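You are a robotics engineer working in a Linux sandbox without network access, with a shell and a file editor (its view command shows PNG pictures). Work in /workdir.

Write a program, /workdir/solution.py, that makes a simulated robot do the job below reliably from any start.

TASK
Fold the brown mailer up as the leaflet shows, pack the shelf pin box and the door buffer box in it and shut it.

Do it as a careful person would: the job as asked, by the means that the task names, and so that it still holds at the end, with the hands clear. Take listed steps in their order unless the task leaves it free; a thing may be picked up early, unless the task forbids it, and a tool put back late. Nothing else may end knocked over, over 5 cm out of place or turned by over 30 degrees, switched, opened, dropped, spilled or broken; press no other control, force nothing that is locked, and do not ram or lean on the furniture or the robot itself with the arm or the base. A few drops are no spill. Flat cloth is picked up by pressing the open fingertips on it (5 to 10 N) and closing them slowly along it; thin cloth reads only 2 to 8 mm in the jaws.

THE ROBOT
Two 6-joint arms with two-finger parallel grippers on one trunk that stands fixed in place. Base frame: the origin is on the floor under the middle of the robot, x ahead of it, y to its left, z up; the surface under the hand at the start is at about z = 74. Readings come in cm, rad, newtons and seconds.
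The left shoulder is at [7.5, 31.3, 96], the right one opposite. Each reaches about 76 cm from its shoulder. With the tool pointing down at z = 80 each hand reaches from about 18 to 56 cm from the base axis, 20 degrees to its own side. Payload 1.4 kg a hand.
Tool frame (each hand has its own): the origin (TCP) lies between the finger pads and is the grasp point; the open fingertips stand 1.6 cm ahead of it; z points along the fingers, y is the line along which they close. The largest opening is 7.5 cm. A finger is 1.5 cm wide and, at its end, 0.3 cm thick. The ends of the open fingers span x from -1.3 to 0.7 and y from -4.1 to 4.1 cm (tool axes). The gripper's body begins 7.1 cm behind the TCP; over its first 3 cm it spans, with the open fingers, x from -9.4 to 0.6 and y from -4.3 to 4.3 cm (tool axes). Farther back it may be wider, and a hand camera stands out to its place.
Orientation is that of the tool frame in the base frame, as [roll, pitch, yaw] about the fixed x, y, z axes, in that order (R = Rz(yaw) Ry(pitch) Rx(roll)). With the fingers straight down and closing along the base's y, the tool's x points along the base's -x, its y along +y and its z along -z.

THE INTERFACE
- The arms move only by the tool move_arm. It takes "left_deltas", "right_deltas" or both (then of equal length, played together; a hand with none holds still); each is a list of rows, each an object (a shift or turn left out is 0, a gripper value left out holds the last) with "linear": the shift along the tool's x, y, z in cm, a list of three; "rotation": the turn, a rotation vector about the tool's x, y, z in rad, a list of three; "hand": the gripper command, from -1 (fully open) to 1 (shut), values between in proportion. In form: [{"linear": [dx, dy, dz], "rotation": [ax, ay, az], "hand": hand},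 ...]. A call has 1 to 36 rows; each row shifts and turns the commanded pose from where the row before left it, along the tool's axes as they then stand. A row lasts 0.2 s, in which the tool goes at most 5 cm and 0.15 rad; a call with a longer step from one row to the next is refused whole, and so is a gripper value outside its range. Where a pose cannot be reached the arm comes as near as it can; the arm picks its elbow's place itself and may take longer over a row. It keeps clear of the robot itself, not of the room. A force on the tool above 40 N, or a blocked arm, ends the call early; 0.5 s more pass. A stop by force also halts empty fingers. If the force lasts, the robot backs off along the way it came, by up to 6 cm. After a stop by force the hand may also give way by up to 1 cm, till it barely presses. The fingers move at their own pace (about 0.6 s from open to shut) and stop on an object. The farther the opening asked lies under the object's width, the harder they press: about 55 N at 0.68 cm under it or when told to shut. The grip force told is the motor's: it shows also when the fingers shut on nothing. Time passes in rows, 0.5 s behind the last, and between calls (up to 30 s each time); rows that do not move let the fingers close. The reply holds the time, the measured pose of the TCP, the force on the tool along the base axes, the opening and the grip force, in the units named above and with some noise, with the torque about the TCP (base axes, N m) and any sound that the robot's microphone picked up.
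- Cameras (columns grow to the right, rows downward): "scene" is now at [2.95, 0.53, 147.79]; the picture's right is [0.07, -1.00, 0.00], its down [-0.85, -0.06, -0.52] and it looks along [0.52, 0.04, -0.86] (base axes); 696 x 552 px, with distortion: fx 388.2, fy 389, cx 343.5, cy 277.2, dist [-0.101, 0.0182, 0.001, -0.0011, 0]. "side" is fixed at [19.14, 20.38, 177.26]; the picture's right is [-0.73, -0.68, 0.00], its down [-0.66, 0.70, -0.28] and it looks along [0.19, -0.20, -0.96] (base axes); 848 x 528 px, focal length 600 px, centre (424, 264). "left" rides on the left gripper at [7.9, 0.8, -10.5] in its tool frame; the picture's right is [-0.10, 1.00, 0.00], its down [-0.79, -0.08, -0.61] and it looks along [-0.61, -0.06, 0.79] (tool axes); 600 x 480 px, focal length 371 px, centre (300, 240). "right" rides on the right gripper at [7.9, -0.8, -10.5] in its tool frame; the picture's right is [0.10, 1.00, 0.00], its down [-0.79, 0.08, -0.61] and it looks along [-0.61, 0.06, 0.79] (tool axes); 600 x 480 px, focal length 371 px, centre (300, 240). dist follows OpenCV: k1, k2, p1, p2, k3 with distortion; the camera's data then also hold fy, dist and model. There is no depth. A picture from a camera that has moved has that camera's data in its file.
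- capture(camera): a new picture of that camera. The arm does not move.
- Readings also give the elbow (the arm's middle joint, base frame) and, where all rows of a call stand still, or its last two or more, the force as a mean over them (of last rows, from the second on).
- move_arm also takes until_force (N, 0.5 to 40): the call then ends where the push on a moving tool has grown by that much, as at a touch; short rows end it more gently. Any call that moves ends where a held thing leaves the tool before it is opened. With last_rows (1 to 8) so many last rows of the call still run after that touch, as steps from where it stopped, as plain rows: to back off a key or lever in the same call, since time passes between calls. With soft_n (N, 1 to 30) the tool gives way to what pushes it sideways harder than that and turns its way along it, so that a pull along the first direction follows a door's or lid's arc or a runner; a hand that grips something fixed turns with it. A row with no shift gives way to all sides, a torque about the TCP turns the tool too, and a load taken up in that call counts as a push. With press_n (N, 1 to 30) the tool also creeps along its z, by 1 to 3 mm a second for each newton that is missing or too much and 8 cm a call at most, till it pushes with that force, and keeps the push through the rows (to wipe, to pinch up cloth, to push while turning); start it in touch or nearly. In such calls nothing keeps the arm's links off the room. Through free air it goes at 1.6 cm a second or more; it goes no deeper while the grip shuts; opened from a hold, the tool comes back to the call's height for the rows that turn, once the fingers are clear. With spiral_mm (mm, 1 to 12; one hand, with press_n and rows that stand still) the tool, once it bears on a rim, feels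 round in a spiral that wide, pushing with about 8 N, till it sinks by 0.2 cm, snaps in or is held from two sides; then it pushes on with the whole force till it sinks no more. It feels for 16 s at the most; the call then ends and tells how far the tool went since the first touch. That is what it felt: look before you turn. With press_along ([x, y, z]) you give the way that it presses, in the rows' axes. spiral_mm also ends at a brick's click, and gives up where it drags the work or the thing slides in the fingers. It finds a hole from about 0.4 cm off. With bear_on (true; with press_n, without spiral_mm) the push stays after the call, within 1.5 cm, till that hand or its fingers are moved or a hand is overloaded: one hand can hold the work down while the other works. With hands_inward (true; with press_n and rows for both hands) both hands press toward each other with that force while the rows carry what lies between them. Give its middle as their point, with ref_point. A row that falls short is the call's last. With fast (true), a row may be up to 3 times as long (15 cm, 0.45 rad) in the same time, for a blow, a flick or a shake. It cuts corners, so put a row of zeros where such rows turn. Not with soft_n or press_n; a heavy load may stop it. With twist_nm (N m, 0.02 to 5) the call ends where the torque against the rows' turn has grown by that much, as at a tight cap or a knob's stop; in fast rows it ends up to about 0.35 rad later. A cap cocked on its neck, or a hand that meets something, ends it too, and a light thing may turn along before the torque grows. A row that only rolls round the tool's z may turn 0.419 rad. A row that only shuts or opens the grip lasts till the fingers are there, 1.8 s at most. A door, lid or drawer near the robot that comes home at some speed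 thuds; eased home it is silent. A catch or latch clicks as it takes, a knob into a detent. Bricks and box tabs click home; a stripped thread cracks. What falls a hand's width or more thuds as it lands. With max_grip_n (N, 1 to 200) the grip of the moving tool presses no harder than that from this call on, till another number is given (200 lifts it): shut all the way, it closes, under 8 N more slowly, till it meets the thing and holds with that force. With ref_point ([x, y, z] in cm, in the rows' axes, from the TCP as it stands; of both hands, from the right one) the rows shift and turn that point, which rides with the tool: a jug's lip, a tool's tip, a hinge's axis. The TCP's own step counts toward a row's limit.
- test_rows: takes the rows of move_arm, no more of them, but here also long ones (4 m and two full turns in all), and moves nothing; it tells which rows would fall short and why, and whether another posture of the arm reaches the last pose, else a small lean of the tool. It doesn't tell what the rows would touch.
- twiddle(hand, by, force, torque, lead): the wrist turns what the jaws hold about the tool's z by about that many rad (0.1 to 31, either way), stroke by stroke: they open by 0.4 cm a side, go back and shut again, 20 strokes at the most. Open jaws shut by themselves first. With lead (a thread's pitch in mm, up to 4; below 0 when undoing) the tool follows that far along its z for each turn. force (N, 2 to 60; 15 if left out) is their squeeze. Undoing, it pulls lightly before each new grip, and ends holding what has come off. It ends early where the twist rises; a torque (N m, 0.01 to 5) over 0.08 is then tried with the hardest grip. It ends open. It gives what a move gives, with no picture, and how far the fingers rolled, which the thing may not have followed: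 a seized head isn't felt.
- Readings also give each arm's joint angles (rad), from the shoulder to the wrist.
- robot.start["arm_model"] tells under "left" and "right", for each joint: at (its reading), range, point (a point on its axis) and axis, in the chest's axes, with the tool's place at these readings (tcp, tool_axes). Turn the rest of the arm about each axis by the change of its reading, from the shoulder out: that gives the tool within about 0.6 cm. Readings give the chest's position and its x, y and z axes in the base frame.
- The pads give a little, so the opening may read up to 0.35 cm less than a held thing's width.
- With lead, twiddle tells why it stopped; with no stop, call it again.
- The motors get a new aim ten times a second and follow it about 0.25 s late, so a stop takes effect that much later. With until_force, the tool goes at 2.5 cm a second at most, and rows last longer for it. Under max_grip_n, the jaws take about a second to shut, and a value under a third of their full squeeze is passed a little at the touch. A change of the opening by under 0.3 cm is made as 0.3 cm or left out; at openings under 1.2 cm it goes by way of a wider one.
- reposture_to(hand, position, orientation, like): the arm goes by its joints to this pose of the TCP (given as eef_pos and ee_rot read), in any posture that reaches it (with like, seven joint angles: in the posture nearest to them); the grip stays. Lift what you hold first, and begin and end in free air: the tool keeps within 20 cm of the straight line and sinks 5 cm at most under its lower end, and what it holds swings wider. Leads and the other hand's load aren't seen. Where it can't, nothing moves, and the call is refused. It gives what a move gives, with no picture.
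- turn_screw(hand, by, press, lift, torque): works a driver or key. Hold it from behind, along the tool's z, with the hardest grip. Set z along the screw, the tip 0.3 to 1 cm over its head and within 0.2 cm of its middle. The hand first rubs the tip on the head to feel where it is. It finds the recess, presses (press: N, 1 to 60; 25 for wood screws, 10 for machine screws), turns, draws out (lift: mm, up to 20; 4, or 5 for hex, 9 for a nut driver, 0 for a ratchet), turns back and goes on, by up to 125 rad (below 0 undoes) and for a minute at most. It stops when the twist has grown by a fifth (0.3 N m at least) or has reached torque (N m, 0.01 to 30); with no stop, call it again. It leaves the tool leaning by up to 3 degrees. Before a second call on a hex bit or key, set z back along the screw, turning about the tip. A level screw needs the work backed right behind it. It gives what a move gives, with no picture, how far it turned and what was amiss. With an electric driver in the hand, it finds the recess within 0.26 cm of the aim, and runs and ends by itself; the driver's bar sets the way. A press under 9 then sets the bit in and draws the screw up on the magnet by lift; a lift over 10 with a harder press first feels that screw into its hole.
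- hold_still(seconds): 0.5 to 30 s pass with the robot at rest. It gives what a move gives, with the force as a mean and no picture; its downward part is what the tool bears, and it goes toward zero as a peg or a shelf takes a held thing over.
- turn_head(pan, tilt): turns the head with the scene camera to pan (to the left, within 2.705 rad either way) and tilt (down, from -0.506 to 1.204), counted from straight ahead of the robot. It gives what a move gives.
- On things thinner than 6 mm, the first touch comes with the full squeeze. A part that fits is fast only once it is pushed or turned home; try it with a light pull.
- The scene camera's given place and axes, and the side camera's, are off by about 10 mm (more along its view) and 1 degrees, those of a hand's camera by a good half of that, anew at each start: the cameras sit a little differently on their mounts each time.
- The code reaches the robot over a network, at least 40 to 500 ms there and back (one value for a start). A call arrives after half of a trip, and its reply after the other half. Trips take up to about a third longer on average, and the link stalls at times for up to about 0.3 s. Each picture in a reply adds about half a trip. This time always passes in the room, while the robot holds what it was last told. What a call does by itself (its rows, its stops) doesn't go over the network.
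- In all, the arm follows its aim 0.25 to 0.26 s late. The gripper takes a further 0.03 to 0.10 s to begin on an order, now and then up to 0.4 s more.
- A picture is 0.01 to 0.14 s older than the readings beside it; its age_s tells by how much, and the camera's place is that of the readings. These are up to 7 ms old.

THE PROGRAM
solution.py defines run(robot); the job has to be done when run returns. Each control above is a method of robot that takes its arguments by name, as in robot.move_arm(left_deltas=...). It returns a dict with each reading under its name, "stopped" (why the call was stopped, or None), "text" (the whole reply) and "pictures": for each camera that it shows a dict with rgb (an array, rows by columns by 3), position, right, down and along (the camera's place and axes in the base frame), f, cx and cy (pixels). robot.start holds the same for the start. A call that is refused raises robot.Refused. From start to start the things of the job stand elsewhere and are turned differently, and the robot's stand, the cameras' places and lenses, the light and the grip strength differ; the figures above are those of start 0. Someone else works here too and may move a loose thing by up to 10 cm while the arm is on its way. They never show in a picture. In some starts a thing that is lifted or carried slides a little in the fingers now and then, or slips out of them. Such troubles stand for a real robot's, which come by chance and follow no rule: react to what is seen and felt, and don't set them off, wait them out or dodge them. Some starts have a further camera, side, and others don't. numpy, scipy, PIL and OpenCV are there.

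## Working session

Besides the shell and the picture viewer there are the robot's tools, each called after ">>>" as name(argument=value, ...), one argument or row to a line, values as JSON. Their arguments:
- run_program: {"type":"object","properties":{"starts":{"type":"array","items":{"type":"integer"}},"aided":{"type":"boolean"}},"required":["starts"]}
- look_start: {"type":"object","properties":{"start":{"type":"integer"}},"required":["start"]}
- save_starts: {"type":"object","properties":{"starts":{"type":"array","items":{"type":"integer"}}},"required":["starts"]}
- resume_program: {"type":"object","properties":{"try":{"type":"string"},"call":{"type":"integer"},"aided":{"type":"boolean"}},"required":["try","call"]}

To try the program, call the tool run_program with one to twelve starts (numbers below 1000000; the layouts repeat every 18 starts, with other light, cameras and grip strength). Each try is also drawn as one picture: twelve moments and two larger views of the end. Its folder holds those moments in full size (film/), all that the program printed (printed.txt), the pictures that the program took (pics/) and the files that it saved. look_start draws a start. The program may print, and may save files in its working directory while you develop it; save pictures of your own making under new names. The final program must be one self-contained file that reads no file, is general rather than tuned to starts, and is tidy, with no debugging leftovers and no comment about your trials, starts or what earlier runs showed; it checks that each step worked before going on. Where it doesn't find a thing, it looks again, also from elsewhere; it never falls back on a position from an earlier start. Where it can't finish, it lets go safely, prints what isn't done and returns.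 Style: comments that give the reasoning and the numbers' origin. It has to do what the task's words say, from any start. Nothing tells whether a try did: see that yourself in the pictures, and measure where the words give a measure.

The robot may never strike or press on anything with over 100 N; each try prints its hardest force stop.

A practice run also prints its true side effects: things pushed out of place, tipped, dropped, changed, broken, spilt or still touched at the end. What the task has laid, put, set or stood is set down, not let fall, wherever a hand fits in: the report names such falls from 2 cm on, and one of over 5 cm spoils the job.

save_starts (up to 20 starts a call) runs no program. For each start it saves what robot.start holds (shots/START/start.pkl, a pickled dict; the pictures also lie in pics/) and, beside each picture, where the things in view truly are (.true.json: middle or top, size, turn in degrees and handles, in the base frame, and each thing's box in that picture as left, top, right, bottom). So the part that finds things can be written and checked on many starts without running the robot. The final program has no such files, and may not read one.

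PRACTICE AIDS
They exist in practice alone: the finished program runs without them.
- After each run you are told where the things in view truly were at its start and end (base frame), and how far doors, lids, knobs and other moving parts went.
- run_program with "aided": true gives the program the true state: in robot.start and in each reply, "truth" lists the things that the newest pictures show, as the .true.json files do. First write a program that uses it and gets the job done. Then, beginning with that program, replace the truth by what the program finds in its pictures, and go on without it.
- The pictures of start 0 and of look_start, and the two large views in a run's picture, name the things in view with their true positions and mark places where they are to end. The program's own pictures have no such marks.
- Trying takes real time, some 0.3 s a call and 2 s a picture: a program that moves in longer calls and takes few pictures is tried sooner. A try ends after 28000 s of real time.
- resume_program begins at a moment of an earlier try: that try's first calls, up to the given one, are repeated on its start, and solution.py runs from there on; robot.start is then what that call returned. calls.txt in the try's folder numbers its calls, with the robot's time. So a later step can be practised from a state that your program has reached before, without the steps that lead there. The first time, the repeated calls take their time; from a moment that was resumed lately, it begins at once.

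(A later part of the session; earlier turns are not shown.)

```bash
cd /workdir && cat src/c3_walls.py src/c4_sides.py src/d_run.py
```

```text
# ---------------------------------------------------------------- back wall and front wall
# A crease is elastic for some 13 degrees and then yields under a steady moment. Let go, it
# keeps a good half of its greatest bend, and some more if it was held there for a while.
# So each fold is taken far past its place.

# Moment under which a crease gives way, N cm; about 2 for each cm of its length.
YIELD = {"wall": 42, "tuck": 37, "side": 26, "ear": 11}
FOLDED = {"back": 8, "lid": 8}      # how unsure these creases are while the lid leans back


def flat_x(job):
    """Where the blank lies for the back wall: the wing within reach, the base clear of the deck."""
    return np.clip(job.far_limit - TUCK_Y - TUCK, 27, 29.7)


def box_x(job):
    """Where the rest is done: the front wall's edge clear of the deck, the leaning lid clear of the leaflet."""
    return np.clip(job.far_limit - 20, 40, 41)


def by_one_finger(job, hand, point, lean, gap, push, which, forward=0):
    """A pose from the end of its inner finger (which = 1) or outer finger (-1), with the jaws across the mailer."""
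    outward = vec(SIGN[hand] * cos(lean), 0, -sin(lean))
    return job.pose(point + which * outward * (gap + FINGER) / 2, leaning(hand, lean, forward), -ALONG_Y, gap, push)


def curl_wing(job, y, squeeze):
    """Gives the right wing a first bend. One fingertip stands beside its crease, and the hand rolls
    about it while the other pad has the wing's edge by friction alone. Tells whether that held."""
    rig, inset, shut = job.rig, (OPEN - WING) / 2, WING - 0.7
    pivot = vec(WING_X - inset - FINGER, y, CARD)

    def rolled(lean, width, gap, down, up):
        normal = vec(-sin(lean), 0, cos(lean))
        lever = vec(cos(lean), 0, sin(lean)) * (width / 2 + FINGER)
        return job.pose(pivot + lever, sin(19) * ALONG_Y - cos(19) * normal, -ALONG_Y, gap,
                        normal * up - UP * down, np.cross(lever, normal * up + UP * down))

    level = -np.degrees(CARD / OPEN)
    pivot[2] += job.press({"right": rolled(level, OPEN, OPEN, 0, 0)}, 10)["right"]
    rig.move("right", rolled(level, OPEN, OPEN, 25, -4))
    # The outer finger slides up to the edge only while it bears lightly on the table, so it is relieved by degrees.
    rig.move("right", *[rolled(lean, OPEN - inset, shut, 25, up) for lean, up in np.linspace((level, -4), (1, 5), 22)],
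             max_grip_n=squeeze)
    width = rig.opening("right")
    rig.move("right", rolled(10, width, shut, 25, 5), step=0.7)
    held = rig.opening("right") > shut + 0.3
    if held:
        with suppress(Stopped):
            rig.move("right", rolled(28, width, shut, 25, 5), step=0.9)
    free = rig.goal["right"].eased().but(gap=OPEN)
    rig.move("right", free.shifted(0.5 * UP), free.shifted(4 * UP), max_grip_n=FULL_GRIP)
    return held


def scoop_wing(job):
    """The lower finger slides over the table, under the bent wing, and raises it into the jaws."""
    rig = job.rig

    def at(x, z, push=(0, 0, 0), gap=5):
        return by_one_finger(job, "right", vec(WING_X + x, 20.5, z), 55, gap, push, -1)

    rig.move("right", at(WING + 2, 3), step=1.5)
    rig.move("right", at(WING + 1.6, 0.2), at(WING + 1.6, 0.2, (0, 0, -3)), step=0.5)
    rig.move("right", at(WING + 0.6, 0.2, (-2, 0, -3)), at(WING - 1.2, 0.2, (-3, 0, -2)), at(2.7, 1.7, (-1, 0, 3)), step=0.35)
    job.shut_on_card("right", at(2.7, 1.7, gap=0), 20)


def on_wing(job, back, lid, wing, slant, moments=(0, 0), gap=0):
    """The right hand on the right wing, putting these moments on the back wall's and the lid's crease."""
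    pose = job.pose((12.9, 20.5, CARD / 2), (-cos(slant), -sin(slant), 0), -ALONG_Y, gap,
                    panel="right wing", back=back, lid=lid, **{"right wing": wing})
    levers = job.local(pose.tip)[1:] - [(HALF_Y, 0), (HALF_Y + WALL * cos(back), WALL * sin(back))]
    # Least effort, with 10 N cm of twist counted as 1 N.
    along, up, twist = np.linalg.lstsq(np.c_[-levers[:, 1], levers[:, 0], [10, 10]], vec(*moments), rcond=None)[0]
    rot = turn(UP, job.shape["yaw"])
    return pose.but(push=rot @ vec(0, along, up), twist=rot @ vec(10 * twist, 0, 0))


def take_wing(job):
    """Gets the right wing between the pads, whether it lies flat or stands in the air."""
    if "back" in job.shape:
        angles = job.shape["back"], job.shape["lid"], job.shape["right wing"]
        job.pinch("right", on_wing(job, *angles, 0, gap=6), 20, 5)
        return
    if not any(curl_wing(job, y, squeeze) for y, squeeze in ((20, 13), (21, 16), (19.5, 11))):
        raise Trouble("the wing's edge slips off the pad")
    scoop_wing(job)


def back_wall_stands(job):
    job.look([{"back": back, "lid": lid} for back, lid in ((72, -40), (45, -20), (40, 0), (20, 0), (0, 0))], **FOLDED)
    return job.shape["back"] > 52 and job.shape["lid"] < -25


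def fold_back_wall(job):
    """The wall is too low to take hold of, so the lid is its handle, and gets bent backward for that."""
    rig = job.rig
    if "back" in job.shape:
        if back_wall_stands(job):
            return
        put_mailer(job, flat_x(job), **FOLDED)
    else:
        put_mailer(job, flat_x(job))
    job.press({"left": job.pose((-5, -2.2, CARD), leaning("left", 11), -ALONG_X)}, 22)
    held = rig.pose("left").tip
    take_wing(job)
    if job.shape.get("lid", 0) > -20:
        job.shape.update({"back": 30, "lid": 0, "right wing": 15})
        rig.move("right", *[on_wing(job, *a) for a in (
            (15, 5, 40, 5, (40, 20)), (45, 6, 40, 15, (42, 20)), (82, 6, 30, 22, (42, 20)), (50, 3, 35, 25, (5, 0)))], step=1)
        job.still_holds("right")
        # Lid and wall now stand in one line, and only a twist of the hand can break that backward.
        rig.move("right", *[on_wing(job, *a) for a in (
            (48, -10, 35, 25, (0, -35)), (52, -28, 35, 25, (5, -40)), (75, -38, 25, 28, (30, -40)))], step=1, max_grip_n=FULL_GRIP)
    job.shape.update(back=65, lid=-40)
    rig.move("right", on_wing(job, 100, -48, 15, 33, (42, -40)), on_wing(job, 135, -70, 10, 42, (45, -40)),
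             on_wing(job, 144, -77, 10, 44, (55, -40)), step=1, max_grip_n=FULL_GRIP)
    rig.wait(20)
    rig.move("right", on_wing(job, 120, -62, 18, 35, (20, -20)), on_wing(job, 88, -42, 35, 24), step=1)
    job.still_holds("right")
    # Both hands take the mailer away from the deck. The holder's tip tells where it has got to.
    onward = vec(box_x(job) - job.shape["x"], 0, 0)
    eased = rig.goal["left"].but(push=(0, 0, -9))
    rig.move("left", eased)
    rig.move_together({"right": [rig.goal["right"], *[rig.goal["right"].shifted(onward)] * 2],
                       "left": [eased.but(push=(5, 0, -9)), eased.shifted(onward).but(push=(5, 0, -9)), eased.shifted(onward)]}, step=0.8)
    job.shape = changed(job.shape, ("x", "y"), rig.pose("left").tip - held)
    job.shape.update({"left back ear": -10, "right back ear": -10})
    job.lift_off("left")
    crease_front_wall(job)
    if not back_wall_stands(job):
        raise Trouble("the back wall sprang back")


def crease_front_wall(job):
    """With the front wall held down and the base raised by the wing, that crease gets a first bend."""
    rig = job.rig
    job.press({"left": job.pose((-6, -8.8, CARD), leaning("left", 20, 6), -ALONG_X)}, 24)
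    held, (rot, shift) = rig.goal["right"].eased(), placements(job.shape)["base"]
    axis, pivot = rot[:, 0], shift - HALF_Y * rot[:, 1]

    def raised(angle, moment):
        lever = turn(axis, angle) @ (held.tip - pivot)
        onward = np.cross(axis, lever)
        return held.but(tip=pivot + lever, rot=turn(axis, angle) @ held.rot, push=moment * onward / (onward @ onward))

    rig.move("right", *[raised(angle, YIELD["wall"]) for angle in (2, 10, 20, 30, 42)], step=1, max_grip_n=FULL_GRIP)
    rig.wait(5)
    rig.move("right", raised(25, 20), raised(10, 0), raised(0, 0), step=1.5)
    free = held.but(gap=4)
    rig.move("right", free, free, free, job.shifted(free, 4, -2.5, 2))
    job.lift_off("left")
    job.shape.update({"front": 12, "right wing": 18})


def on_front_wall(job, angle, moment=YIELD["wall"], clear=0):
    """The right hand's closed fingers behind the front wall, 1.5 cm from its edge."""
    along, normal, crease = vec(0, -cos(angle), sin(angle)), vec(0, sin(angle), cos(angle)), vec(4, -HALF_Y, CARD / 2)
    if angle <= 90:
        edge = crease + WALL * along
        tip = edge - vec(0, 0.65 + clear, min(np.interp(angle, [20, 70], [2.2, 1.6]), edge[2] - 0.2))
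        # While the wall lies low only friction lifts it, which takes a push toward the crease.
        push = moment / WALL * (normal - along * np.interp(angle, [20, 60], [1.05, 0]))
    else:
        tip = crease + (WALL - 1.5) * along - normal * CARD / 2 - 0.5 * sin(angle) * ALONG_Y
        push = moment / (WALL - 1.5) * normal
    fingers = leaning("right", np.interp(angle, [20, 90], [10, 36]), np.interp(angle, [20, 60], [5, 0]))
    return job.pose(tip, fingers, ALONG_X, push=push)


def sweep_front_wall(job, farthest):
    rig = job.rig
    job.press({"left": job.pose((-3.5, 2.2, CARD), leaning("left", 37), -ALONG_X)}, 26)
    holding, angle = rig.goal["left"], job.shape["front"]

    def sweep(poses, step):
        """The holder pushes against the sweeping hand, so that the table needn't."""
        rig.move_together({"right": poses, "left": [holding.but(push=holding.push - pose.push * [1, 1, 0]) for pose in poses]}, step=step)

    start = on_front_wall(job, angle, 0, 1.5)
    rig.travel(right=start.shifted(9 * UP))
    rig.move("right", start, on_front_wall(job, angle, 0, 0.3), step=1.5)
    if angle < 25:
        # The fingers roll up toward the edge as it rises, so they back off once and go in deeper.
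        sweep([on_front_wall(job, a) for a in np.linspace(angle, 70, 8)], 0.5)
        sweep([on_front_wall(job, *a) for a in ((55, 20), (35, 0), (20, 0, 1.2), (20, 0, 0.3))], 1)
        angle = 20
    sweep([on_front_wall(job, a) for a in np.linspace(angle, farthest - 7, 12)] + [on_front_wall(job, farthest, 60)], 0.5)
    if rig.lag("right") < 2:
        rig.wait(30)
        sweep([on_front_wall(job, *a) for a in ((130, 30), (110, 20), (90, 10), (65, 0))], 2.5)
    job.lift_off("right")
    rig.move("right", job.shifted(rig.goal["right"], 7, 0, 0))
    job.lift_off("left")


def fold_front_wall(job):
    """The wall has to end upright within some degrees, else the sides jam on its ears."""
    for farthest in (142, 146, 152, 158):
        put_mailer(job, box_x(job), 1.3, **FOLDED)
        if job.shape.get("front", 0) < 6:
            take_wing(job)
            crease_front_wall(job)
            job.look(**FOLDED)
        sweep_front_wall(job, farthest)
        job.shape.update({"left front ear": -10, "right front ear": -10})
        job.inspect("right", 11, 15, [{"front": angle} for angle in (86, 70, 45, 25, 5)])
        if job.shape["front"] > 83.5:
            return
    raise Trouble("the front wall springs back")


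# ---------------------------------------------------------------- ears and sides

EAR_IN = 60     # from this angle on, the side pushes an ear the rest of the way


def sweep_ear(job, hand, wall):
    """Sweeps an ear round with the closed fingers."""
    rig, s, t, ear = job.rig, SIGN[hand], 1 if wall == "back" else -1, f"{hand} {wall} ear"
    radius = 4.2

    def at(angle, moment=YIELD["ear"]):
        # Pushed high up, a front ear would tip its wall inward and dig into the side panel.
        low = np.interp(angle, [50, 110], [1, 0]) if wall == "front" else 0
        rot, shift = job.frame(ear, **{ear: angle})
        tip = rot @ vec(s * (EAR_X + radius), t * (HALF_Y + 3.5 - 2.2 * low), -0.6) + shift
        # At a lean of 43 degrees the fingers' slanting edge stands upright, like a rod.
        return job.pose(tip, leaning(hand, 43 - 4 * low, 15 * low), s * ALONG_X, push=rot[:, 2] * moment / radius)

    rot, shift = job.frame(ear, **{ear: min(job.shape[ear], 0)})
    behind = np.max(t * (SLABS[ear] @ rot.T + shift)[:, 1]) + 1.8
    start = job.shifted(at(0, 0), 0, t * behind - job.local(at(0).tip)[1], 0)
    rig.travel(**{hand: job.shifted(start, 5 * s, 0, 8)})
    rig.move(hand, job.shifted(start, 5 * s, 0, 0), start)
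    rig.move(hand, *[at(angle) for angle in np.linspace(0, 150, 10)], step=0.6)
    rig.wait(10)
    rig.move(hand, *[at(angle, 0) for angle in (130, 110, 90, 65)], step=1)
    rig.move(hand, job.shifted(rig.goal[hand], 2 * s, 0, 0), job.shifted(rig.goal[hand], 3 * s, 0, 6))
    job.shape[ear] = 83


def fold_ears(job, hand):
    holder, ears = OTHER[hand], [f"{hand} {wall} ear" for wall in ("back", "front")]
    put_mailer(job, box_x(job), 2, **FOLDED)
    job.press({holder: job.pose((SIGN[holder] * 3, -2.5, CARD), leaning(holder, 12, 8), -ALONG_Y)}, 22)
    for wall in ("back", "front"):
        if job.shape[f"{hand} {wall} ear"] < EAR_IN:
            sweep_ear(job, hand, wall)
    job.lift_off(holder)
    job.look(**FOLDED)
    likely = (85, 85), (85, 40), (85, 0), (40, 85), (0, 85), (40, 40), (0, 0)
    job.inspect(hand, 11, 15, [{"front": job.shape["front"] - 4, **dict(zip(ears, angles))} for angles in likely])
    if min(job.shape[ear] for ear in ears) < EAR_IN:
        raise Trouble(f"an ear on the {hand} sprang back")


def right_front_wall(job):
    """Folding the ears has pushed the wall out by some ten degrees, and its crease's friction keeps it there."""
    job.look(**FOLDED)
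    hold_by_front(job, "right")
    job.rig.move("right", *[on_front(job, "right", front=angle).but(push=-12 * UP) for angle in (98, 98, 98, 88)], step=0.6)
    job.let_go("right", 4)
    job.inspect("right", 11, 15, [{"front": angle} for angle in (86, 72)])
    if job.shape["front"] < 81:
        raise Trouble("the front wall leans outward, and the sides would jam on its ears")


def hold_by_ear(job, hand):
    """Pinches a folded back ear, stands the back wall upright by it and bears down."""
    s, ear = SIGN[hand], f"{hand} back ear"

    # The wrist doesn't reach far enough to follow a wall that has sagged.
    forward = turn(ALONG_X, max(85 - job.shape["back"], 0))

    def at(gap):
        pose = job.pose((s * (EAR_X + 3.8), HALF_Y + 3.2, CARD / 2), (-s * sin(25), -cos(25), 0), s * ALONG_X, gap, panel=ear)
        rot = turn(UP, job.shape["yaw"])
        return pose.but(rot=rot @ forward @ rot.T @ pose.rot)

    job.pinch(hand, at(4.5), FULL_GRIP, 9)
    job.shape.update({"back": 90, ear: 86})
    job.rig.move(hand, at(0).but(push=-3 * UP), at(0).but(push=-12 * UP), step=0.6)


def astride_side(job, hand, gap, lean=0, inward=0.4, height=3.6):
    return job.pose((SIGN[hand] * (HALF_X - inward), 0.5, height), leaning(hand, lean, 15), -ALONG_Y, gap)


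def hold_by_side(job, hand):
    """Grips a finished side and bears down."""
    job.pinch(hand, astride_side(job, hand, 4), 25, 9)
    job.rig.move(hand, job.rig.goal[hand].but(push=-12 * UP))


def side_creases(hand, *angles):
    return dict(zip((f"{hand} outer", f"{hand} rim", f"{hand} inner"), angles))


def raise_side(job, hand):
    """Gets a finger under the edge of the side's three panels and stands them up."""
    rig, s, holder = job.rig, SIGN[hand], OTHER[hand]

    def under(angle, clear=0):
        lean, gap = np.interp(angle, [15, 75], [45, 0]), np.interp(angle, [45, 75], [0, 5.5])
        along, normal = vec(s * cos(angle), 0, sin(angle)), vec(-s * sin(angle), 0, cos(angle))
        edge = vec(s * (HALF_X + clear), 0.5, CARD / 2) + (SIDE_X - HALF_X) * along
        point = edge + 2.6 * leaning(hand, lean) + 0.6 * vec(s * cos(lean), 0, -sin(lean))
        push = (normal - along * cos(angle)) * (clear == 0) * YIELD["side"] / (SIDE_X - HALF_X)
        return by_one_finger(job, hand, point, lean, gap, push, 1, 15)

    # The holder tips the box, so that the panel's edge leaves the table.
    held, (rot, shift) = rig.goal[holder], placements(job.shape)["base"]
    pivot, tilt = rot @ vec(-s * HALF_X, 0, 0) + shift, turn(rot[:, 1], -s * 8)
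    tipped = Pose(pivot + tilt @ (held.tip - pivot), tilt @ held.rot, held.gap, -4 * UP, -s * 30 * rot[:, 1])
    rig.move(holder, tipped, step=0.6)
    rig.travel(**{hand: under(13, 4).shifted(7 * UP)})
    rig.move(hand, under(13, 4), under(13, 0.5), step=1.2)
    rig.move_together({holder: [held], hand: [under(20)]}, step=0.5)
    rig.move(hand, *[under(angle) for angle in (30, 45, 60, 75, 90)], step=0.8)


def curl_side(job, hand):
    """The inner finger takes the inner wall over the ears and down, till the jaws are astride the side."""
    rig, s, radius = job.rig, SIGN[hand], 4.0

    def over(bend):
        rim = min(0.6 * bend, 90)
        rot, shift = job.frame(f"{hand} inner", **side_creases(hand, 90, rim, bend - rim))
        point = rot @ vec(s * (INNER_X + radius), 0.5, -FINGER / 2) + shift
        gap = np.clip(HALF_X - s * point[0] + np.interp(bend, [95, 115], [1.2, 0]), 0.8, 5.5)
        push = rot[:, 2] * YIELD["side"] / radius
        if bend > 90:       # from here on the jaws do the sideways part
            push = vec(-s, 0, push[2] * (bend < 140))
        return by_one_finger(job, hand, point, 0, gap if bend > 60 else 5.5, push, 1, 15)

    def beside(outer, lean, gap, down=0):
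        normal = vec(-s * sin(outer), 0, cos(outer))
        point = vec(s * (HALF_X + 4.5 * cos(outer)), 0.5, 4.5 * sin(outer)) - FINGER * normal
        return by_one_finger(job, hand, point, lean, gap, 4 * normal - down * UP, -1, 25)

    if job.shape[f"{hand} rim"] < 30:
        raise_side(job, hand)
        way = [over(bend) for bend in (20, 40, 60, 75, 90, 105)]
    else:
        # A side that has sprung back keeps its curl. The outer finger stands it up, and the hand rolls over it.
        way = [beside(*a) for a in ((35, 55, OPEN), (65, 55, OPEN), (90, 55, OPEN), (90, 30, 6, 3), (90, 15, 5, 5))]
        rig.travel(**{hand: job.shifted(way[0].eased(), 6 * s, 0, 7)})
        rig.move(hand, job.shifted(way[0].eased(), 6 * s, 0, 0))
    rig.move(hand, *way, *[over(bend) for bend in (120, 135, 150)], step=0.5, max_grip_n=FULL_GRIP)


def snap_tabs(job, hand):
    """Squeezes the inner wall home. Rolling the hand lets it ride up, so that its two tabs pass
    over the base; then the pads wipe it down, and the tabs drop into their slots."""
    rig, clicks = job.rig, job.rig.clicks

    def at(*args):
        return astride_side(job, hand, *args)

    rig.move(hand, at(2.0, 0, 1.0), *[at(0, 2, 0.8)] * 4, step=0.3, max_grip_n=FULL_GRIP)
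    if rig.opening(hand) < 0.6:
        raise Trouble(f"the {hand} side is not between the fingers")
    rig.move(hand, *[at(0, 9, 0.5)] * 4, at(0), at(0), step=0.5)
    rig.move(hand, *[at(2.6)] * 4)
    high, low = at(0, -3, 0.4, 3.0), at(0, -3, 0.4, 2.2)
    for lean in (6, 9, 6, 12, 9):
        if rig.clicks >= clicks + 2:
            break
        rig.move(hand, at(2.6, lean, 0.4, 3.0))
        rig.move(hand, *[at(0, lean, 0.4, 3.0)] * 6, max_grip_n=25)
        rig.move(hand, *[at(0, a, 0.4, 3.0) for a in (0, 0, -6, -6, -3)], step=0.5)
        rig.move(hand, *[high] * 4, max_grip_n=12)
        with suppress(Stopped):
            rig.move(hand, high.but(push=-15 * UP), *[low.but(push=-20 * UP)] * 5, step=0.15)
        rig.move(hand, low, *[low.but(gap=2.6)] * 3, at(2.6), max_grip_n=FULL_GRIP)
    if rig.clicks == clicks:
        raise Trouble(f"the {hand} side's tabs didn't click home")


def fold_side(job, hand):
    """Folds one side up, over the ears and down inside, while the other hand has the box in its grip."""
    holder, outer = OTHER[hand], f"{hand} outer"
    if outer in job.shape:
        likely = (0, 0, 0), (25, 0, 0), (45, 10, 15), (52, 55, 45), (90, 80, 100)
        job.look([side_creases(hand, *angles) for angles in likely], **FOLDED)
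    else:
        put_mailer(job, box_x(job), 2, **FOLDED)
        job.shape.update(side_creases(hand, 0, 0, 0))
    if f"{holder} outer" in job.shape:
        hold_by_side(job, holder)
    else:
        hold_by_ear(job, holder)
    if job.shape[outer] < 80:
        curl_side(job, hand)
    else:
        job.rig.travel(**{hand: astride_side(job, hand, 5).back(9)})
        job.rig.move(hand, astride_side(job, hand, 5))
    snap_tabs(job, hand)
    job.shape.update(side_creases(hand, 90, 80, 100), front=90, back=90, **{f"{hand} back ear": 90, f"{hand} front ear": 90})
    job.let_go(hand)
    job.let_go(holder, 3, 5)
    job.lift_off(holder)


def seat_tabs(job):
    """A press on each rim takes the tabs all the way into their slots."""
    job.look(lid=8)
    for hand in HANDS:
        higher = job.press({hand: job.pose((SIGN[hand] * (HALF_X - 0.6), -1, WALL + CARD), -UP, SIGN[hand] * ALONG_X)}, 24)
        job.lift_off(hand)
        job.park()
        if abs(higher[hand]) > 1:
            raise Trouble(f"the {hand} rim is not at its height")
        job.shape.update(side_creases(hand, 90, 90, 90))


# ---------------------------------------------------------------- the job

STEPS = [
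    ("find the blank", survey),
    ("move the two small boxes out of the way", make_room),
    ("fold up the back wall", fold_back_wall),
    ("fold up the front wall", fold_front_wall),
    *[(f"fold in the {hand} ears", partial(fold_ears, hand=hand)) for hand in HANDS[::-1]],
    ("set the front wall upright", right_front_wall),
    *[(f"fold the {hand} side over and click it home", partial(fold_side, hand=hand)) for hand in HANDS[::-1]],
    ("seat the tabs", seat_tabs),
    *[(f"pack the {name}", partial(pack, name=name)) for name in ITEMS],
    *[(f"fold in the lid's {hand} wing", partial(crease_wing, hand=hand)) for hand in HANDS],
    ("fold in the lid's tuck", crease_tuck),
    ("shut the lid", shut_lid),
]


def work(job, steps, tries=4):
    """Does the steps in order, each again if it ran into trouble. Returns those that are left undone."""
    for number, (what, step) in enumerate(steps):
        for _ in range(tries):
            try:
                step(job)
                break
            except (Trouble, job.rig.robot.Refused) as trouble:
                print(f"Trouble while trying to {what}: {trouble}")
                job.retreat()
        else:
            return [what for what, _ in steps[number:]]
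    return []


def run(robot):
    undone = work(Job(Rig(robot)), STEPS)
    print("Not done: " + "; ".join(undone) if undone else "The mailer is folded, packed and shut.")
```

```bash
cd /workdir && cat src/c5_pack.py src/c6_lid.py src/b2_arm.py; cat mk.sh sum.sh side.sh l.sh lg.sh; ls exp; ls
```

```text
# ---------------------------------------------------------------- packing

ITEM_GRIP = 10      # N; the boxes are light cartons
SLOT = 4.3          # x of an item's middle: side by side, clear of each other and of the lid's wings


def lies_inside(job, seen):
    x, y, _ = job.local(seen.top)
    return abs(x) < HALF_X and abs(y) < HALF_Y


def pack(job, name):
    rig, hand = job.rig, job.hand_for[name]
    s, (length, width, height) = SIGN[hand], ITEMS[name][0]
    low = 0.5       # of the fingertips over what the item lies on

    def grasp(seen):
        """Across the width. Of the two ways round, the one with the camera nearer the shoulder is in the wrist's range."""
        x, y, _ = rig.arms[hand].points[0] - seen.top
        home = np.degrees(np.arctan2(y, x)) + 15 * s
        return Pose(seen.top - (height - low) * UP, axes(-UP, turn(UP, home + wrap(seen.yaw - home, 180))[:, 0]), OPEN)

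    put_mailer(job, box_x(job), 3, lid=8)
    seen = find_item(rig.look("scene"), name, TABLE + CARD)
    if not (seen and lies_inside(job, seen)):
        pose = hover(job, hand, name, put_aside(job, name, 22), grasp)
        rig.move(hand, pose.shifted(2.5 * UP))
        rig.move(hand, pose, step=0.25, until_force=13)
        if abs(rig.shut(hand, pose.but(gap=0), ITEM_GRIP) - width) > 0.6:
            raise Trouble(f"the fingers don't hold the {name} across its width")
        # With the camera outward, the broad side of the fingers has the box's length for room.
        inside = job.pose((s * SLOT, 0, CARD + low), -UP, s * ALONG_X)
        beside, over = job.shifted(inside, 16 * s, 0, 4), (WALL + 1.6) * UP
        try:
            rig.move(hand, pose.but(gap=0).shifted(3 * UP))
            rig.travel(**{hand: beside})
            rig.move(hand, job.shifted(inside, 13 * s, 0, 0).shifted(over), inside.shifted(over))
            rig.move(hand, inside.shifted(UP), step=1.5)
        except Trouble:
            if rig.opening(hand) > width - 0.6:
                set_down(job, hand, low)
            raise
        rig.move(hand, inside, inside.shifted(-0.1 * UP), step=0.3)
        job.let_go(hand, width + 1.2, 11)
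        seen = find_item(job.look(lid=8), name, TABLE + CARD)
    if not (seen and lies_inside(job, seen)):
        raise Trouble(f"the {name} is not in the mailer")


def set_down(job, hand, low):
    """Lowers what the hand holds till it rests on something."""
    pose = job.rig.goal[hand].but(gap=0)
    with suppress(Trouble):
        job.rig.move(hand, pose.shifted((TABLE + low - pose.tip[2]) * UP), step=0.5, until_force=12)


# ---------------------------------------------------------------- the lid

def crease_wing(job, hand):
    """Twists a wing up, then squeezes it flat on the lid, so that it stays at about a right angle."""
    rig, s, wing = job.rig, SIGN[hand], f"{hand} wing"

    def fingers(lid):
        slant = np.interp(lid, [-45, -10, 20], [12, 27, 38])
        return -s * cos(slant), -sin(slant), 0

    def at(lid, angle, gap=0):
        return job.pose((s * 13.3, 21.3, CARD / 2), fingers(lid), -ALONG_Y, gap, panel=wing, lid=lid, **{wing: angle})

    def astride(x, front, rear):
        return job.pose((s * (WING_X + x), 21.0, (front + rear) / 2), fingers(0), -ALONG_Y, front - rear, panel="lid", lid=0)

    put_mailer(job, box_x(job), 3, [{}, {"lid": 0, wing: 55}], lid=8)
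    hold_by_front(job, OTHER[hand])
    lid, angle = job.shape["lid"], job.shape.get(wing, 0)
    job.pinch(hand, at(lid, angle, 5.5).but(rot=at(lid, max(angle, 30)).rot), 25, 5)
    # A lid that still leans back has to be bent past upright, to stand upright afterward.
    farthest = 24 if lid < -15 else 10
    rig.move(hand, *[at(*a) for a in (((lid + farthest) / 2, 30), (farthest, 35), (10, 60), (0, 90), (-8, 118), (0, 88), (0, 62))], step=1)
    job.let_go(hand, 3.5)
    job.shape.update({"lid": 0, wing: 58})
    # The front finger meets the wing well out from its crease; nearer in, it would drag the lid forward and slide off.
    rig.move(hand, astride(8, 3.2, -3.6))
    rig.move(hand, astride(4, 3.2, -3.6), astride(-0.7, 3.4, -3.0), step=0.7)
    rig.move(hand, astride(-1.5, 3.0, -0.2), astride(-3, 2.2, -0.2), step=0.5)
    if rig.shut(hand, astride(-3, 0.4, 0.4), 30) < 1.4 * CARD:
        raise Trouble(f"the {wing} is not folded flat between the fingers")
    rig.wait(1)
    rig.move(hand, astride(-3, 2.4, -0.6), astride(0, 3, -1), astride(7, 3, -1), max_grip_n=FULL_GRIP)
    job.shape[wing] = 98
    job.let_go(OTHER[hand])


def crease_tuck(job):
    """Bends the tuck only as far as it must go to get in, as its spring is what keeps the lid shut."""
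    rig = job.rig

    def at(lid, tuck, gap=0):
        return job.pose((6, 29.3, CARD / 2), (-sin(25), -cos(25), 0), ALONG_X, gap, panel="tuck", lid=lid, tuck=tuck)

    put_mailer(job, box_x(job), 3, [{"tuck": tuck} for tuck in (0, 30, 55)], lid=8)
    hold_by_front(job, "left")
    lid, tuck = job.shape["lid"], job.shape["tuck"]
    job.pinch("right", at(lid, tuck, 6).but(rot=at(max(lid, 15 - tuck), tuck).rot), 30, 5)
    rig.move("right", *[at(*a) for a in ((12, tuck), (5, max(tuck, 30)), (-25, 75), (-50, 115), (-20, 85), (8, 56))], step=1)
    job.still_holds("right")
    job.let_go("left")
    # The lid is left upright, ready to be pressed down.
    rig.move("right", at(25, 45), at(5, 56), step=1)
    job.let_go("right", 3.5, 5)
    job.shape.update(lid=2, tuck=55)


def lower_lid(job):
    """Bears down on the corner between lid and tuck. Pushed from behind, the light box would slide."""
    rig, half = job.rig, 1.7

    def at(lid):
        rot, shift = job.frame("lid", lid=lid)
        corner = rot @ vec(0, TUCK_Y, 0) + shift
        # One finger rests on the tuck at first, the other on the lid later on.
        forward = np.interp(lid, [0, 50], [18, 0])
        slope = min(64 + lid - 90 - forward, 90 - lid + forward)
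        return job.pose(corner - half * np.tan(np.radians(slope)) * UP, leaning("right", 20, forward), ALONG_X, 2 * half)

    first = max(job.shape["lid"], 5)
    rig.travel(right=at(first).shifted(4 * UP))
    rig.move("right", at(first), step=0.6)
    rig.move("right", *[at(lid) for lid in (10, 20, 30, 40, 50, 60, 70, 78, 85) if lid > first], step=0.5)
    rig.wait(20)
    rig.move("right", *[at(lid) for lid in (78, 70, 60, 50)], at(50).shifted(4 * UP), step=0.7)
    job.shape["lid"] = 52


def tuck_in(job):
    """One hand backs the box, and one fingertip of the other steers the tuck inside the front wall.

    The tip has to push toward the lid's hinge, and holds by friction only once the lid is down to 65
    degrees. From there it lets the lid rise again while it bends the tuck, whose edge would else meet the wall."""
    rig, depth, forward, gap = job.rig, 3.3, 18, 6

    def at(lid, tuck, loaded=True):
        rot, shift = job.frame("tuck", lid=lid, tuck=tuck)
        tip = rot @ vec(0.6, TUCK_Y + depth, 0) + shift
        # A crease that has been bent before is elastic, with 0.5 N cm a degree, and rubs with 5 N cm.
        moments = vec(0.5 * (lid - 52), min(5 + 0.5 * (tuck - 55), YIELD["tuck"])) * loaded
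        levers = np.array([tip - vec(0, HALF_Y, WALL), depth * rot[:, 1]])
        push = np.linalg.solve(levers[:, :0:-1] * [-1, 1], moments)
        across = vec(0, cos(forward), sin(forward))
        return job.pose(tip + across * gap / 2, leaning("right", 28, forward), ALONG_X, gap, (0, *push))

    stop = job.pose((0, HALF_Y + 0.55, 4.5), leaning("left", 51, -8), -ALONG_X)
    rig.travel(right=at(45, 55, False).shifted(3 * UP))
    rig.move("right", *[at(lid, 55, False) for lid in (45, 55, 64)], step=0.6)
    rig.travel(left=job.shifted(stop, -2, 1.2, 6))
    rig.move("left", job.shifted(stop, 0, 1.2, 0), stop, step=1.2)
    way = [at(*a) for a in ((64, 62), (63, 72), (57, 85), (52, 100), (52, 116), (61, 117), (69, 109))]
    rig.move_together({"right": way, "left": [stop.but(push=-pose.push * [1, 1, 0]) for pose in way]}, step=0.3)
    free = job.shifted(at(69, 102, False), 0, -1.2, 0.3)
    rig.move_together({"right": [free], "left": [job.shifted(stop, 0, 0.7, 0)]}, step=0.5)
    job.lift_off(*HANDS)
    job.shape.update(lid=73, tuck=102)


def inspect_lid(job):
    job.look()
    likely = (job.shape["lid"], job.shape["tuck"]), (0, 55), (25, 55), (52, 55), (72, 102), (90, 90)
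    job.inspect("right", 17, 20, [{"lid": lid, "tuck": tuck} for lid, tuck in likely])
    return job.shape["lid"]


def shut_lid(job):
    """A lid whose tuck is outside springs back to about 52 degrees; with the tuck inside it stays where it was put."""
    if job.shape["lid"] < 40:
        put_mailer(job, box_x(job), 3, lid=8)
        lower_lid(job)
    if inspect_lid(job) < 40:
        raise Trouble("the lid stands up again")
    if job.shape["lid"] < 64:
        tuck_in(job)
        if inspect_lid(job) < 64:
            raise Trouble("the tuck didn't get inside the front wall")
    tip = job.pose((0, -4.5, WALL + 2 * CARD), leaning("right", 20), ALONG_X)
    job.rig.travel(right=tip.shifted(8 * UP))
    job.rig.move("right", tip, tip.but(push=-11 * UP), step=0.4)
    job.lift_off("right")
    job.shape.update(lid=90, tuck=90)
    job.rig.wait(5)
    if inspect_lid(job) < 82:
        raise Trouble("the lid doesn't stay down")
    job.park()


# ---------------------------------------------------------------- the arms

HANDS = ("left", "right")
SIGN = {"left": -1, "right": 1}     # of x in the mailer frame
JOINTS = [0, 1, 3, 4, 5, 6]         # the third of the seven readings is no joint
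TIP = vec(0.1, 0, 1.6)              # midway between the fingers' ends, in the tool frame
OPEN = 7.5
# Found by pressing a fingertip on the table: how far each joint stays behind its
# aim, and how far it bends on top of what it reads, in rad for each N cm.
SOFTNESS = 0.01 / vec(300, 360, 350, 20, 16, 10)
FLEX = 0.01 / vec(1500, 1800, 1200, 150, 90, 100)
WEIGHT = vec(0, 0, -10)             # of wrist and gripper, in N


class Arm:
    """One arm's kinematics. Angles called true have the zero errors and the bending added."""

    def __init__(self, model, chest):
        self.rest = vec(*model["at"])[JOINTS]
        self.limits = np.array(model["range"], float)[JOINTS].T
        self.points = np.array(model["point"], float)[JOINTS] + chest
        self.axes = np.array([unit(a) for a in np.array(model["axis"], float)[JOINTS]])
        u, _, vt = np.linalg.svd(np.array(model["tool_axes"], float).T)
        self.tool = vec(*model["tcp"]) + chest, u @ vt
        self.zero = np.zeros(6)

    def forward(self, angles):
        """The tip's place, the tool's axes, and the Jacobian (tip's shift, then turn)."""
        rot, shift = np.eye(3), np.zeros(3)
        points, spins = np.zeros((6, 3)), np.zeros((6, 3))
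        for i in range(6):
            points[i], spins[i] = rot @ self.points[i] + shift, rot @ self.axes[i]
            step = exp_rot(spins[i] * (angles[i] - self.rest[i]))
            rot, shift = step @ rot, step @ (shift - points[i]) + points[i]
        tip = rot @ (self.tool[0] + self.tool[1] @ TIP) + shift
        return tip, rot @ self.tool[1], np.hstack([np.cross(spins, tip - points), spins]).T

    def inverse(self, tip, rot, angles):
        """Angles for a pose, from a guess near them, and by how many cm they miss it."""
        scale = vec(1, 1, 1, 20, 20, 20)
        for _ in range(40):
            at, axes_at, jacobian = self.forward(angles)
            miss = np.r_[tip - at, cv2.Rodrigues(rot @ axes_at.T)[0].ravel()] * scale
            if np.abs(miss).max() < 0.005:
                break
            jacobian = jacobian * scale[:, None]
            step = np.linalg.solve(jacobian.T @ jacobian + 0.3 * np.eye(6), jacobian.T @ miss)
            angles = np.clip(angles + step * min(1, 0.4 / np.abs(step).max()), *self.limits)
        return angles, np.linalg.norm(miss)

    def facing(self, tip, rot):
        """A guess for inverse: elbow up, turned toward the place, the wrist rolled to suit."""
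        out = tip - 25 * rot[:, 2] - self.points[0]
        angles = vec(np.arctan2(out[1], out[0]) * self.axes[0, 2], 0.6, 1.7, 0.8, np.pi / 2, 0)
        _, at, jacobian = self.forward(angles)
        swung = exp_rot(np.cross(at[:, 2], rot[:, 2])) @ at
        roll = np.arctan2(np.cross(swung[:, 0], rot[:, 0]) @ rot[:, 2], swung[:, 0] @ rot[:, 0])
        angles[5] = roll * np.sign(jacobian[3:, 5] @ at[:, 2])
        return np.clip(angles, *self.limits)

    def error(self, angles, zero=None):
        """True angles less read ones, for the unloaded arm."""
        _, rot, jacobian = self.forward(angles)
        torque = jacobian.T @ np.r_[WEIGHT, np.cross(-15.6 * rot[:, 2], WEIGHT)]
        return (self.zero if zero is None else zero) + FLEX * torque
#!/bin/bash
# dev build: src + dev helpers + experiment file [run number, call to resume from]
cd /workdir; cat src/*.py exp/devlib.py "$1" > solution.py
if [ -n "$2" ]; then python3 - "$2" "$3" >> solution.py <<'X'
import sys,glob,pickle
d=sorted(glob.glob('/workdir/runs/%03d_*'%int(sys.argv[1])))
d=[x for x in d if len(sys.argv[1].split())==1][-1] if len(d)==1 else [x for x in d if x.endswith('start'+__import__('os').environ['S'])][0]
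S=pickle.load(open(d+'/state.pkl','rb')); n=int(sys.argv[2])
print('RESUME_CALL=%d\nRESUME_STATE=%r'%(n,S[n])); print(d,file=sys.stderr)
X
fi
python3 -m py_compile solution.py
#!/bin/bash
# sum.sh RUN : one block per start with troubles, inspections and the end
for d in /workdir/runs/$(printf %03d $1)_*; do echo "== $(basename $d) $(grep INSPECT $d/log.txt | sed -E 's/ *INSPECT//; s/ (left|right) (back|front) ear [^ ]*//g; s/ tuck [^ ]*//; s/\.[0-9]//g; s/front /f/; s/lid /l/' | tr -d '\n')"; grep -E "Trouble|TEXT|^END" $d/log.txt | grep -v "heard: click, click" | cut -c1-230; done
#!/bin/bash
# side.sh RUN START STEPTEXT [n-th occurrence] : log of one step
a=$(./lg.sh $1 $2 | grep -E "^(STEP|END)" | grep -A1 "$3" | grep -o "#[0-9]*" | tr -d '#' | sed -n "${4:-1},$(( ${4:-1}+1 ))p"); ./l.sh $1 $2 $a
#!/bin/bash
# l.sh RUN START FROM TO [grep -v pattern]: compact log
W=260 ./lg.sh $1 $2 ${3:-0} ${4:-9999} | grep -v -E "retreat|${5:-^zzz}" | python3 -c "
import sys,re
last={}
for l in sys.stdin:
    l=l.rstrip()
    if l.startswith('#') and '| T ' in l:
        a,b=l.split('| T '); w=b.split(); cur={'pos':' '.join(w[:3])}
        for x in w[3:]: cur[re.match('[A-Za-z]+',x).group()]=x
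        d=[v for k,v in cur.items() if last.get(k)!=v]+[k+'0' for k in last if k not in cur]; last=cur
        l=re.sub(r'<\S+','',a).replace(' g0.00','')+'| '+' '.join(d)
    elif l.startswith('#'): l=re.sub(r'<\S+','',l)
    print(l[:175])
"
#!/bin/bash
# lg.sh RUN START FROM TO : log lines between two call numbers
d=$(ls -d /workdir/runs/$(printf %03d $1)_start$2); awk -v a=${3:-0} -v b=${4:-9999} '{ if (match($0,/^#[0-9]+/)) n=substr($0,2,RLENGTH-1)+0; if (n>=a && n<=b) print }' $d/log.txt | grep -v -E "^#[0-9]+ (park|survey|lift_off)" | cut -c1-${W:-165}
all.py
common.py
devlib.py
e1.py
e10.py
e11.py
e12.py
e2.py
e3.py
e4.py
e5.py
e6.py
e7.py
e8.py
e9.py
f1.py
f2.py
g1.py
g2.py
g3.py
g4.py
g5.py
g6.py
g7.py
h1.py
h2.py
h3.py
h4.py
h5.py
h6.py
h7.py
h8.py
h9.py
i1.py
i2.py
i3.py
i4.py
j1.py
k.py
__pycache__
chk.py
dev.py
dry.py
ed.py
ev.py
exp
kin.py
l.sh
last.sh
lg.sh
lib0.py
mk.sh
mont.py
old
pics
rect.py
runs
shots
side.sh
solution.py
src
start0
sum.sh
t1.py
t10.py
t11.py
t12.py
t13.py
t14.py
t15.py
t16.py
t17.py
t2.py
t3.py
t4.py
t5.py
t6.py
t7.py
t8.py
t9.py
t_insp.py
t_insp2.py
t_insp3.py
t_link.py
t_reach.py
tab.py
v
```

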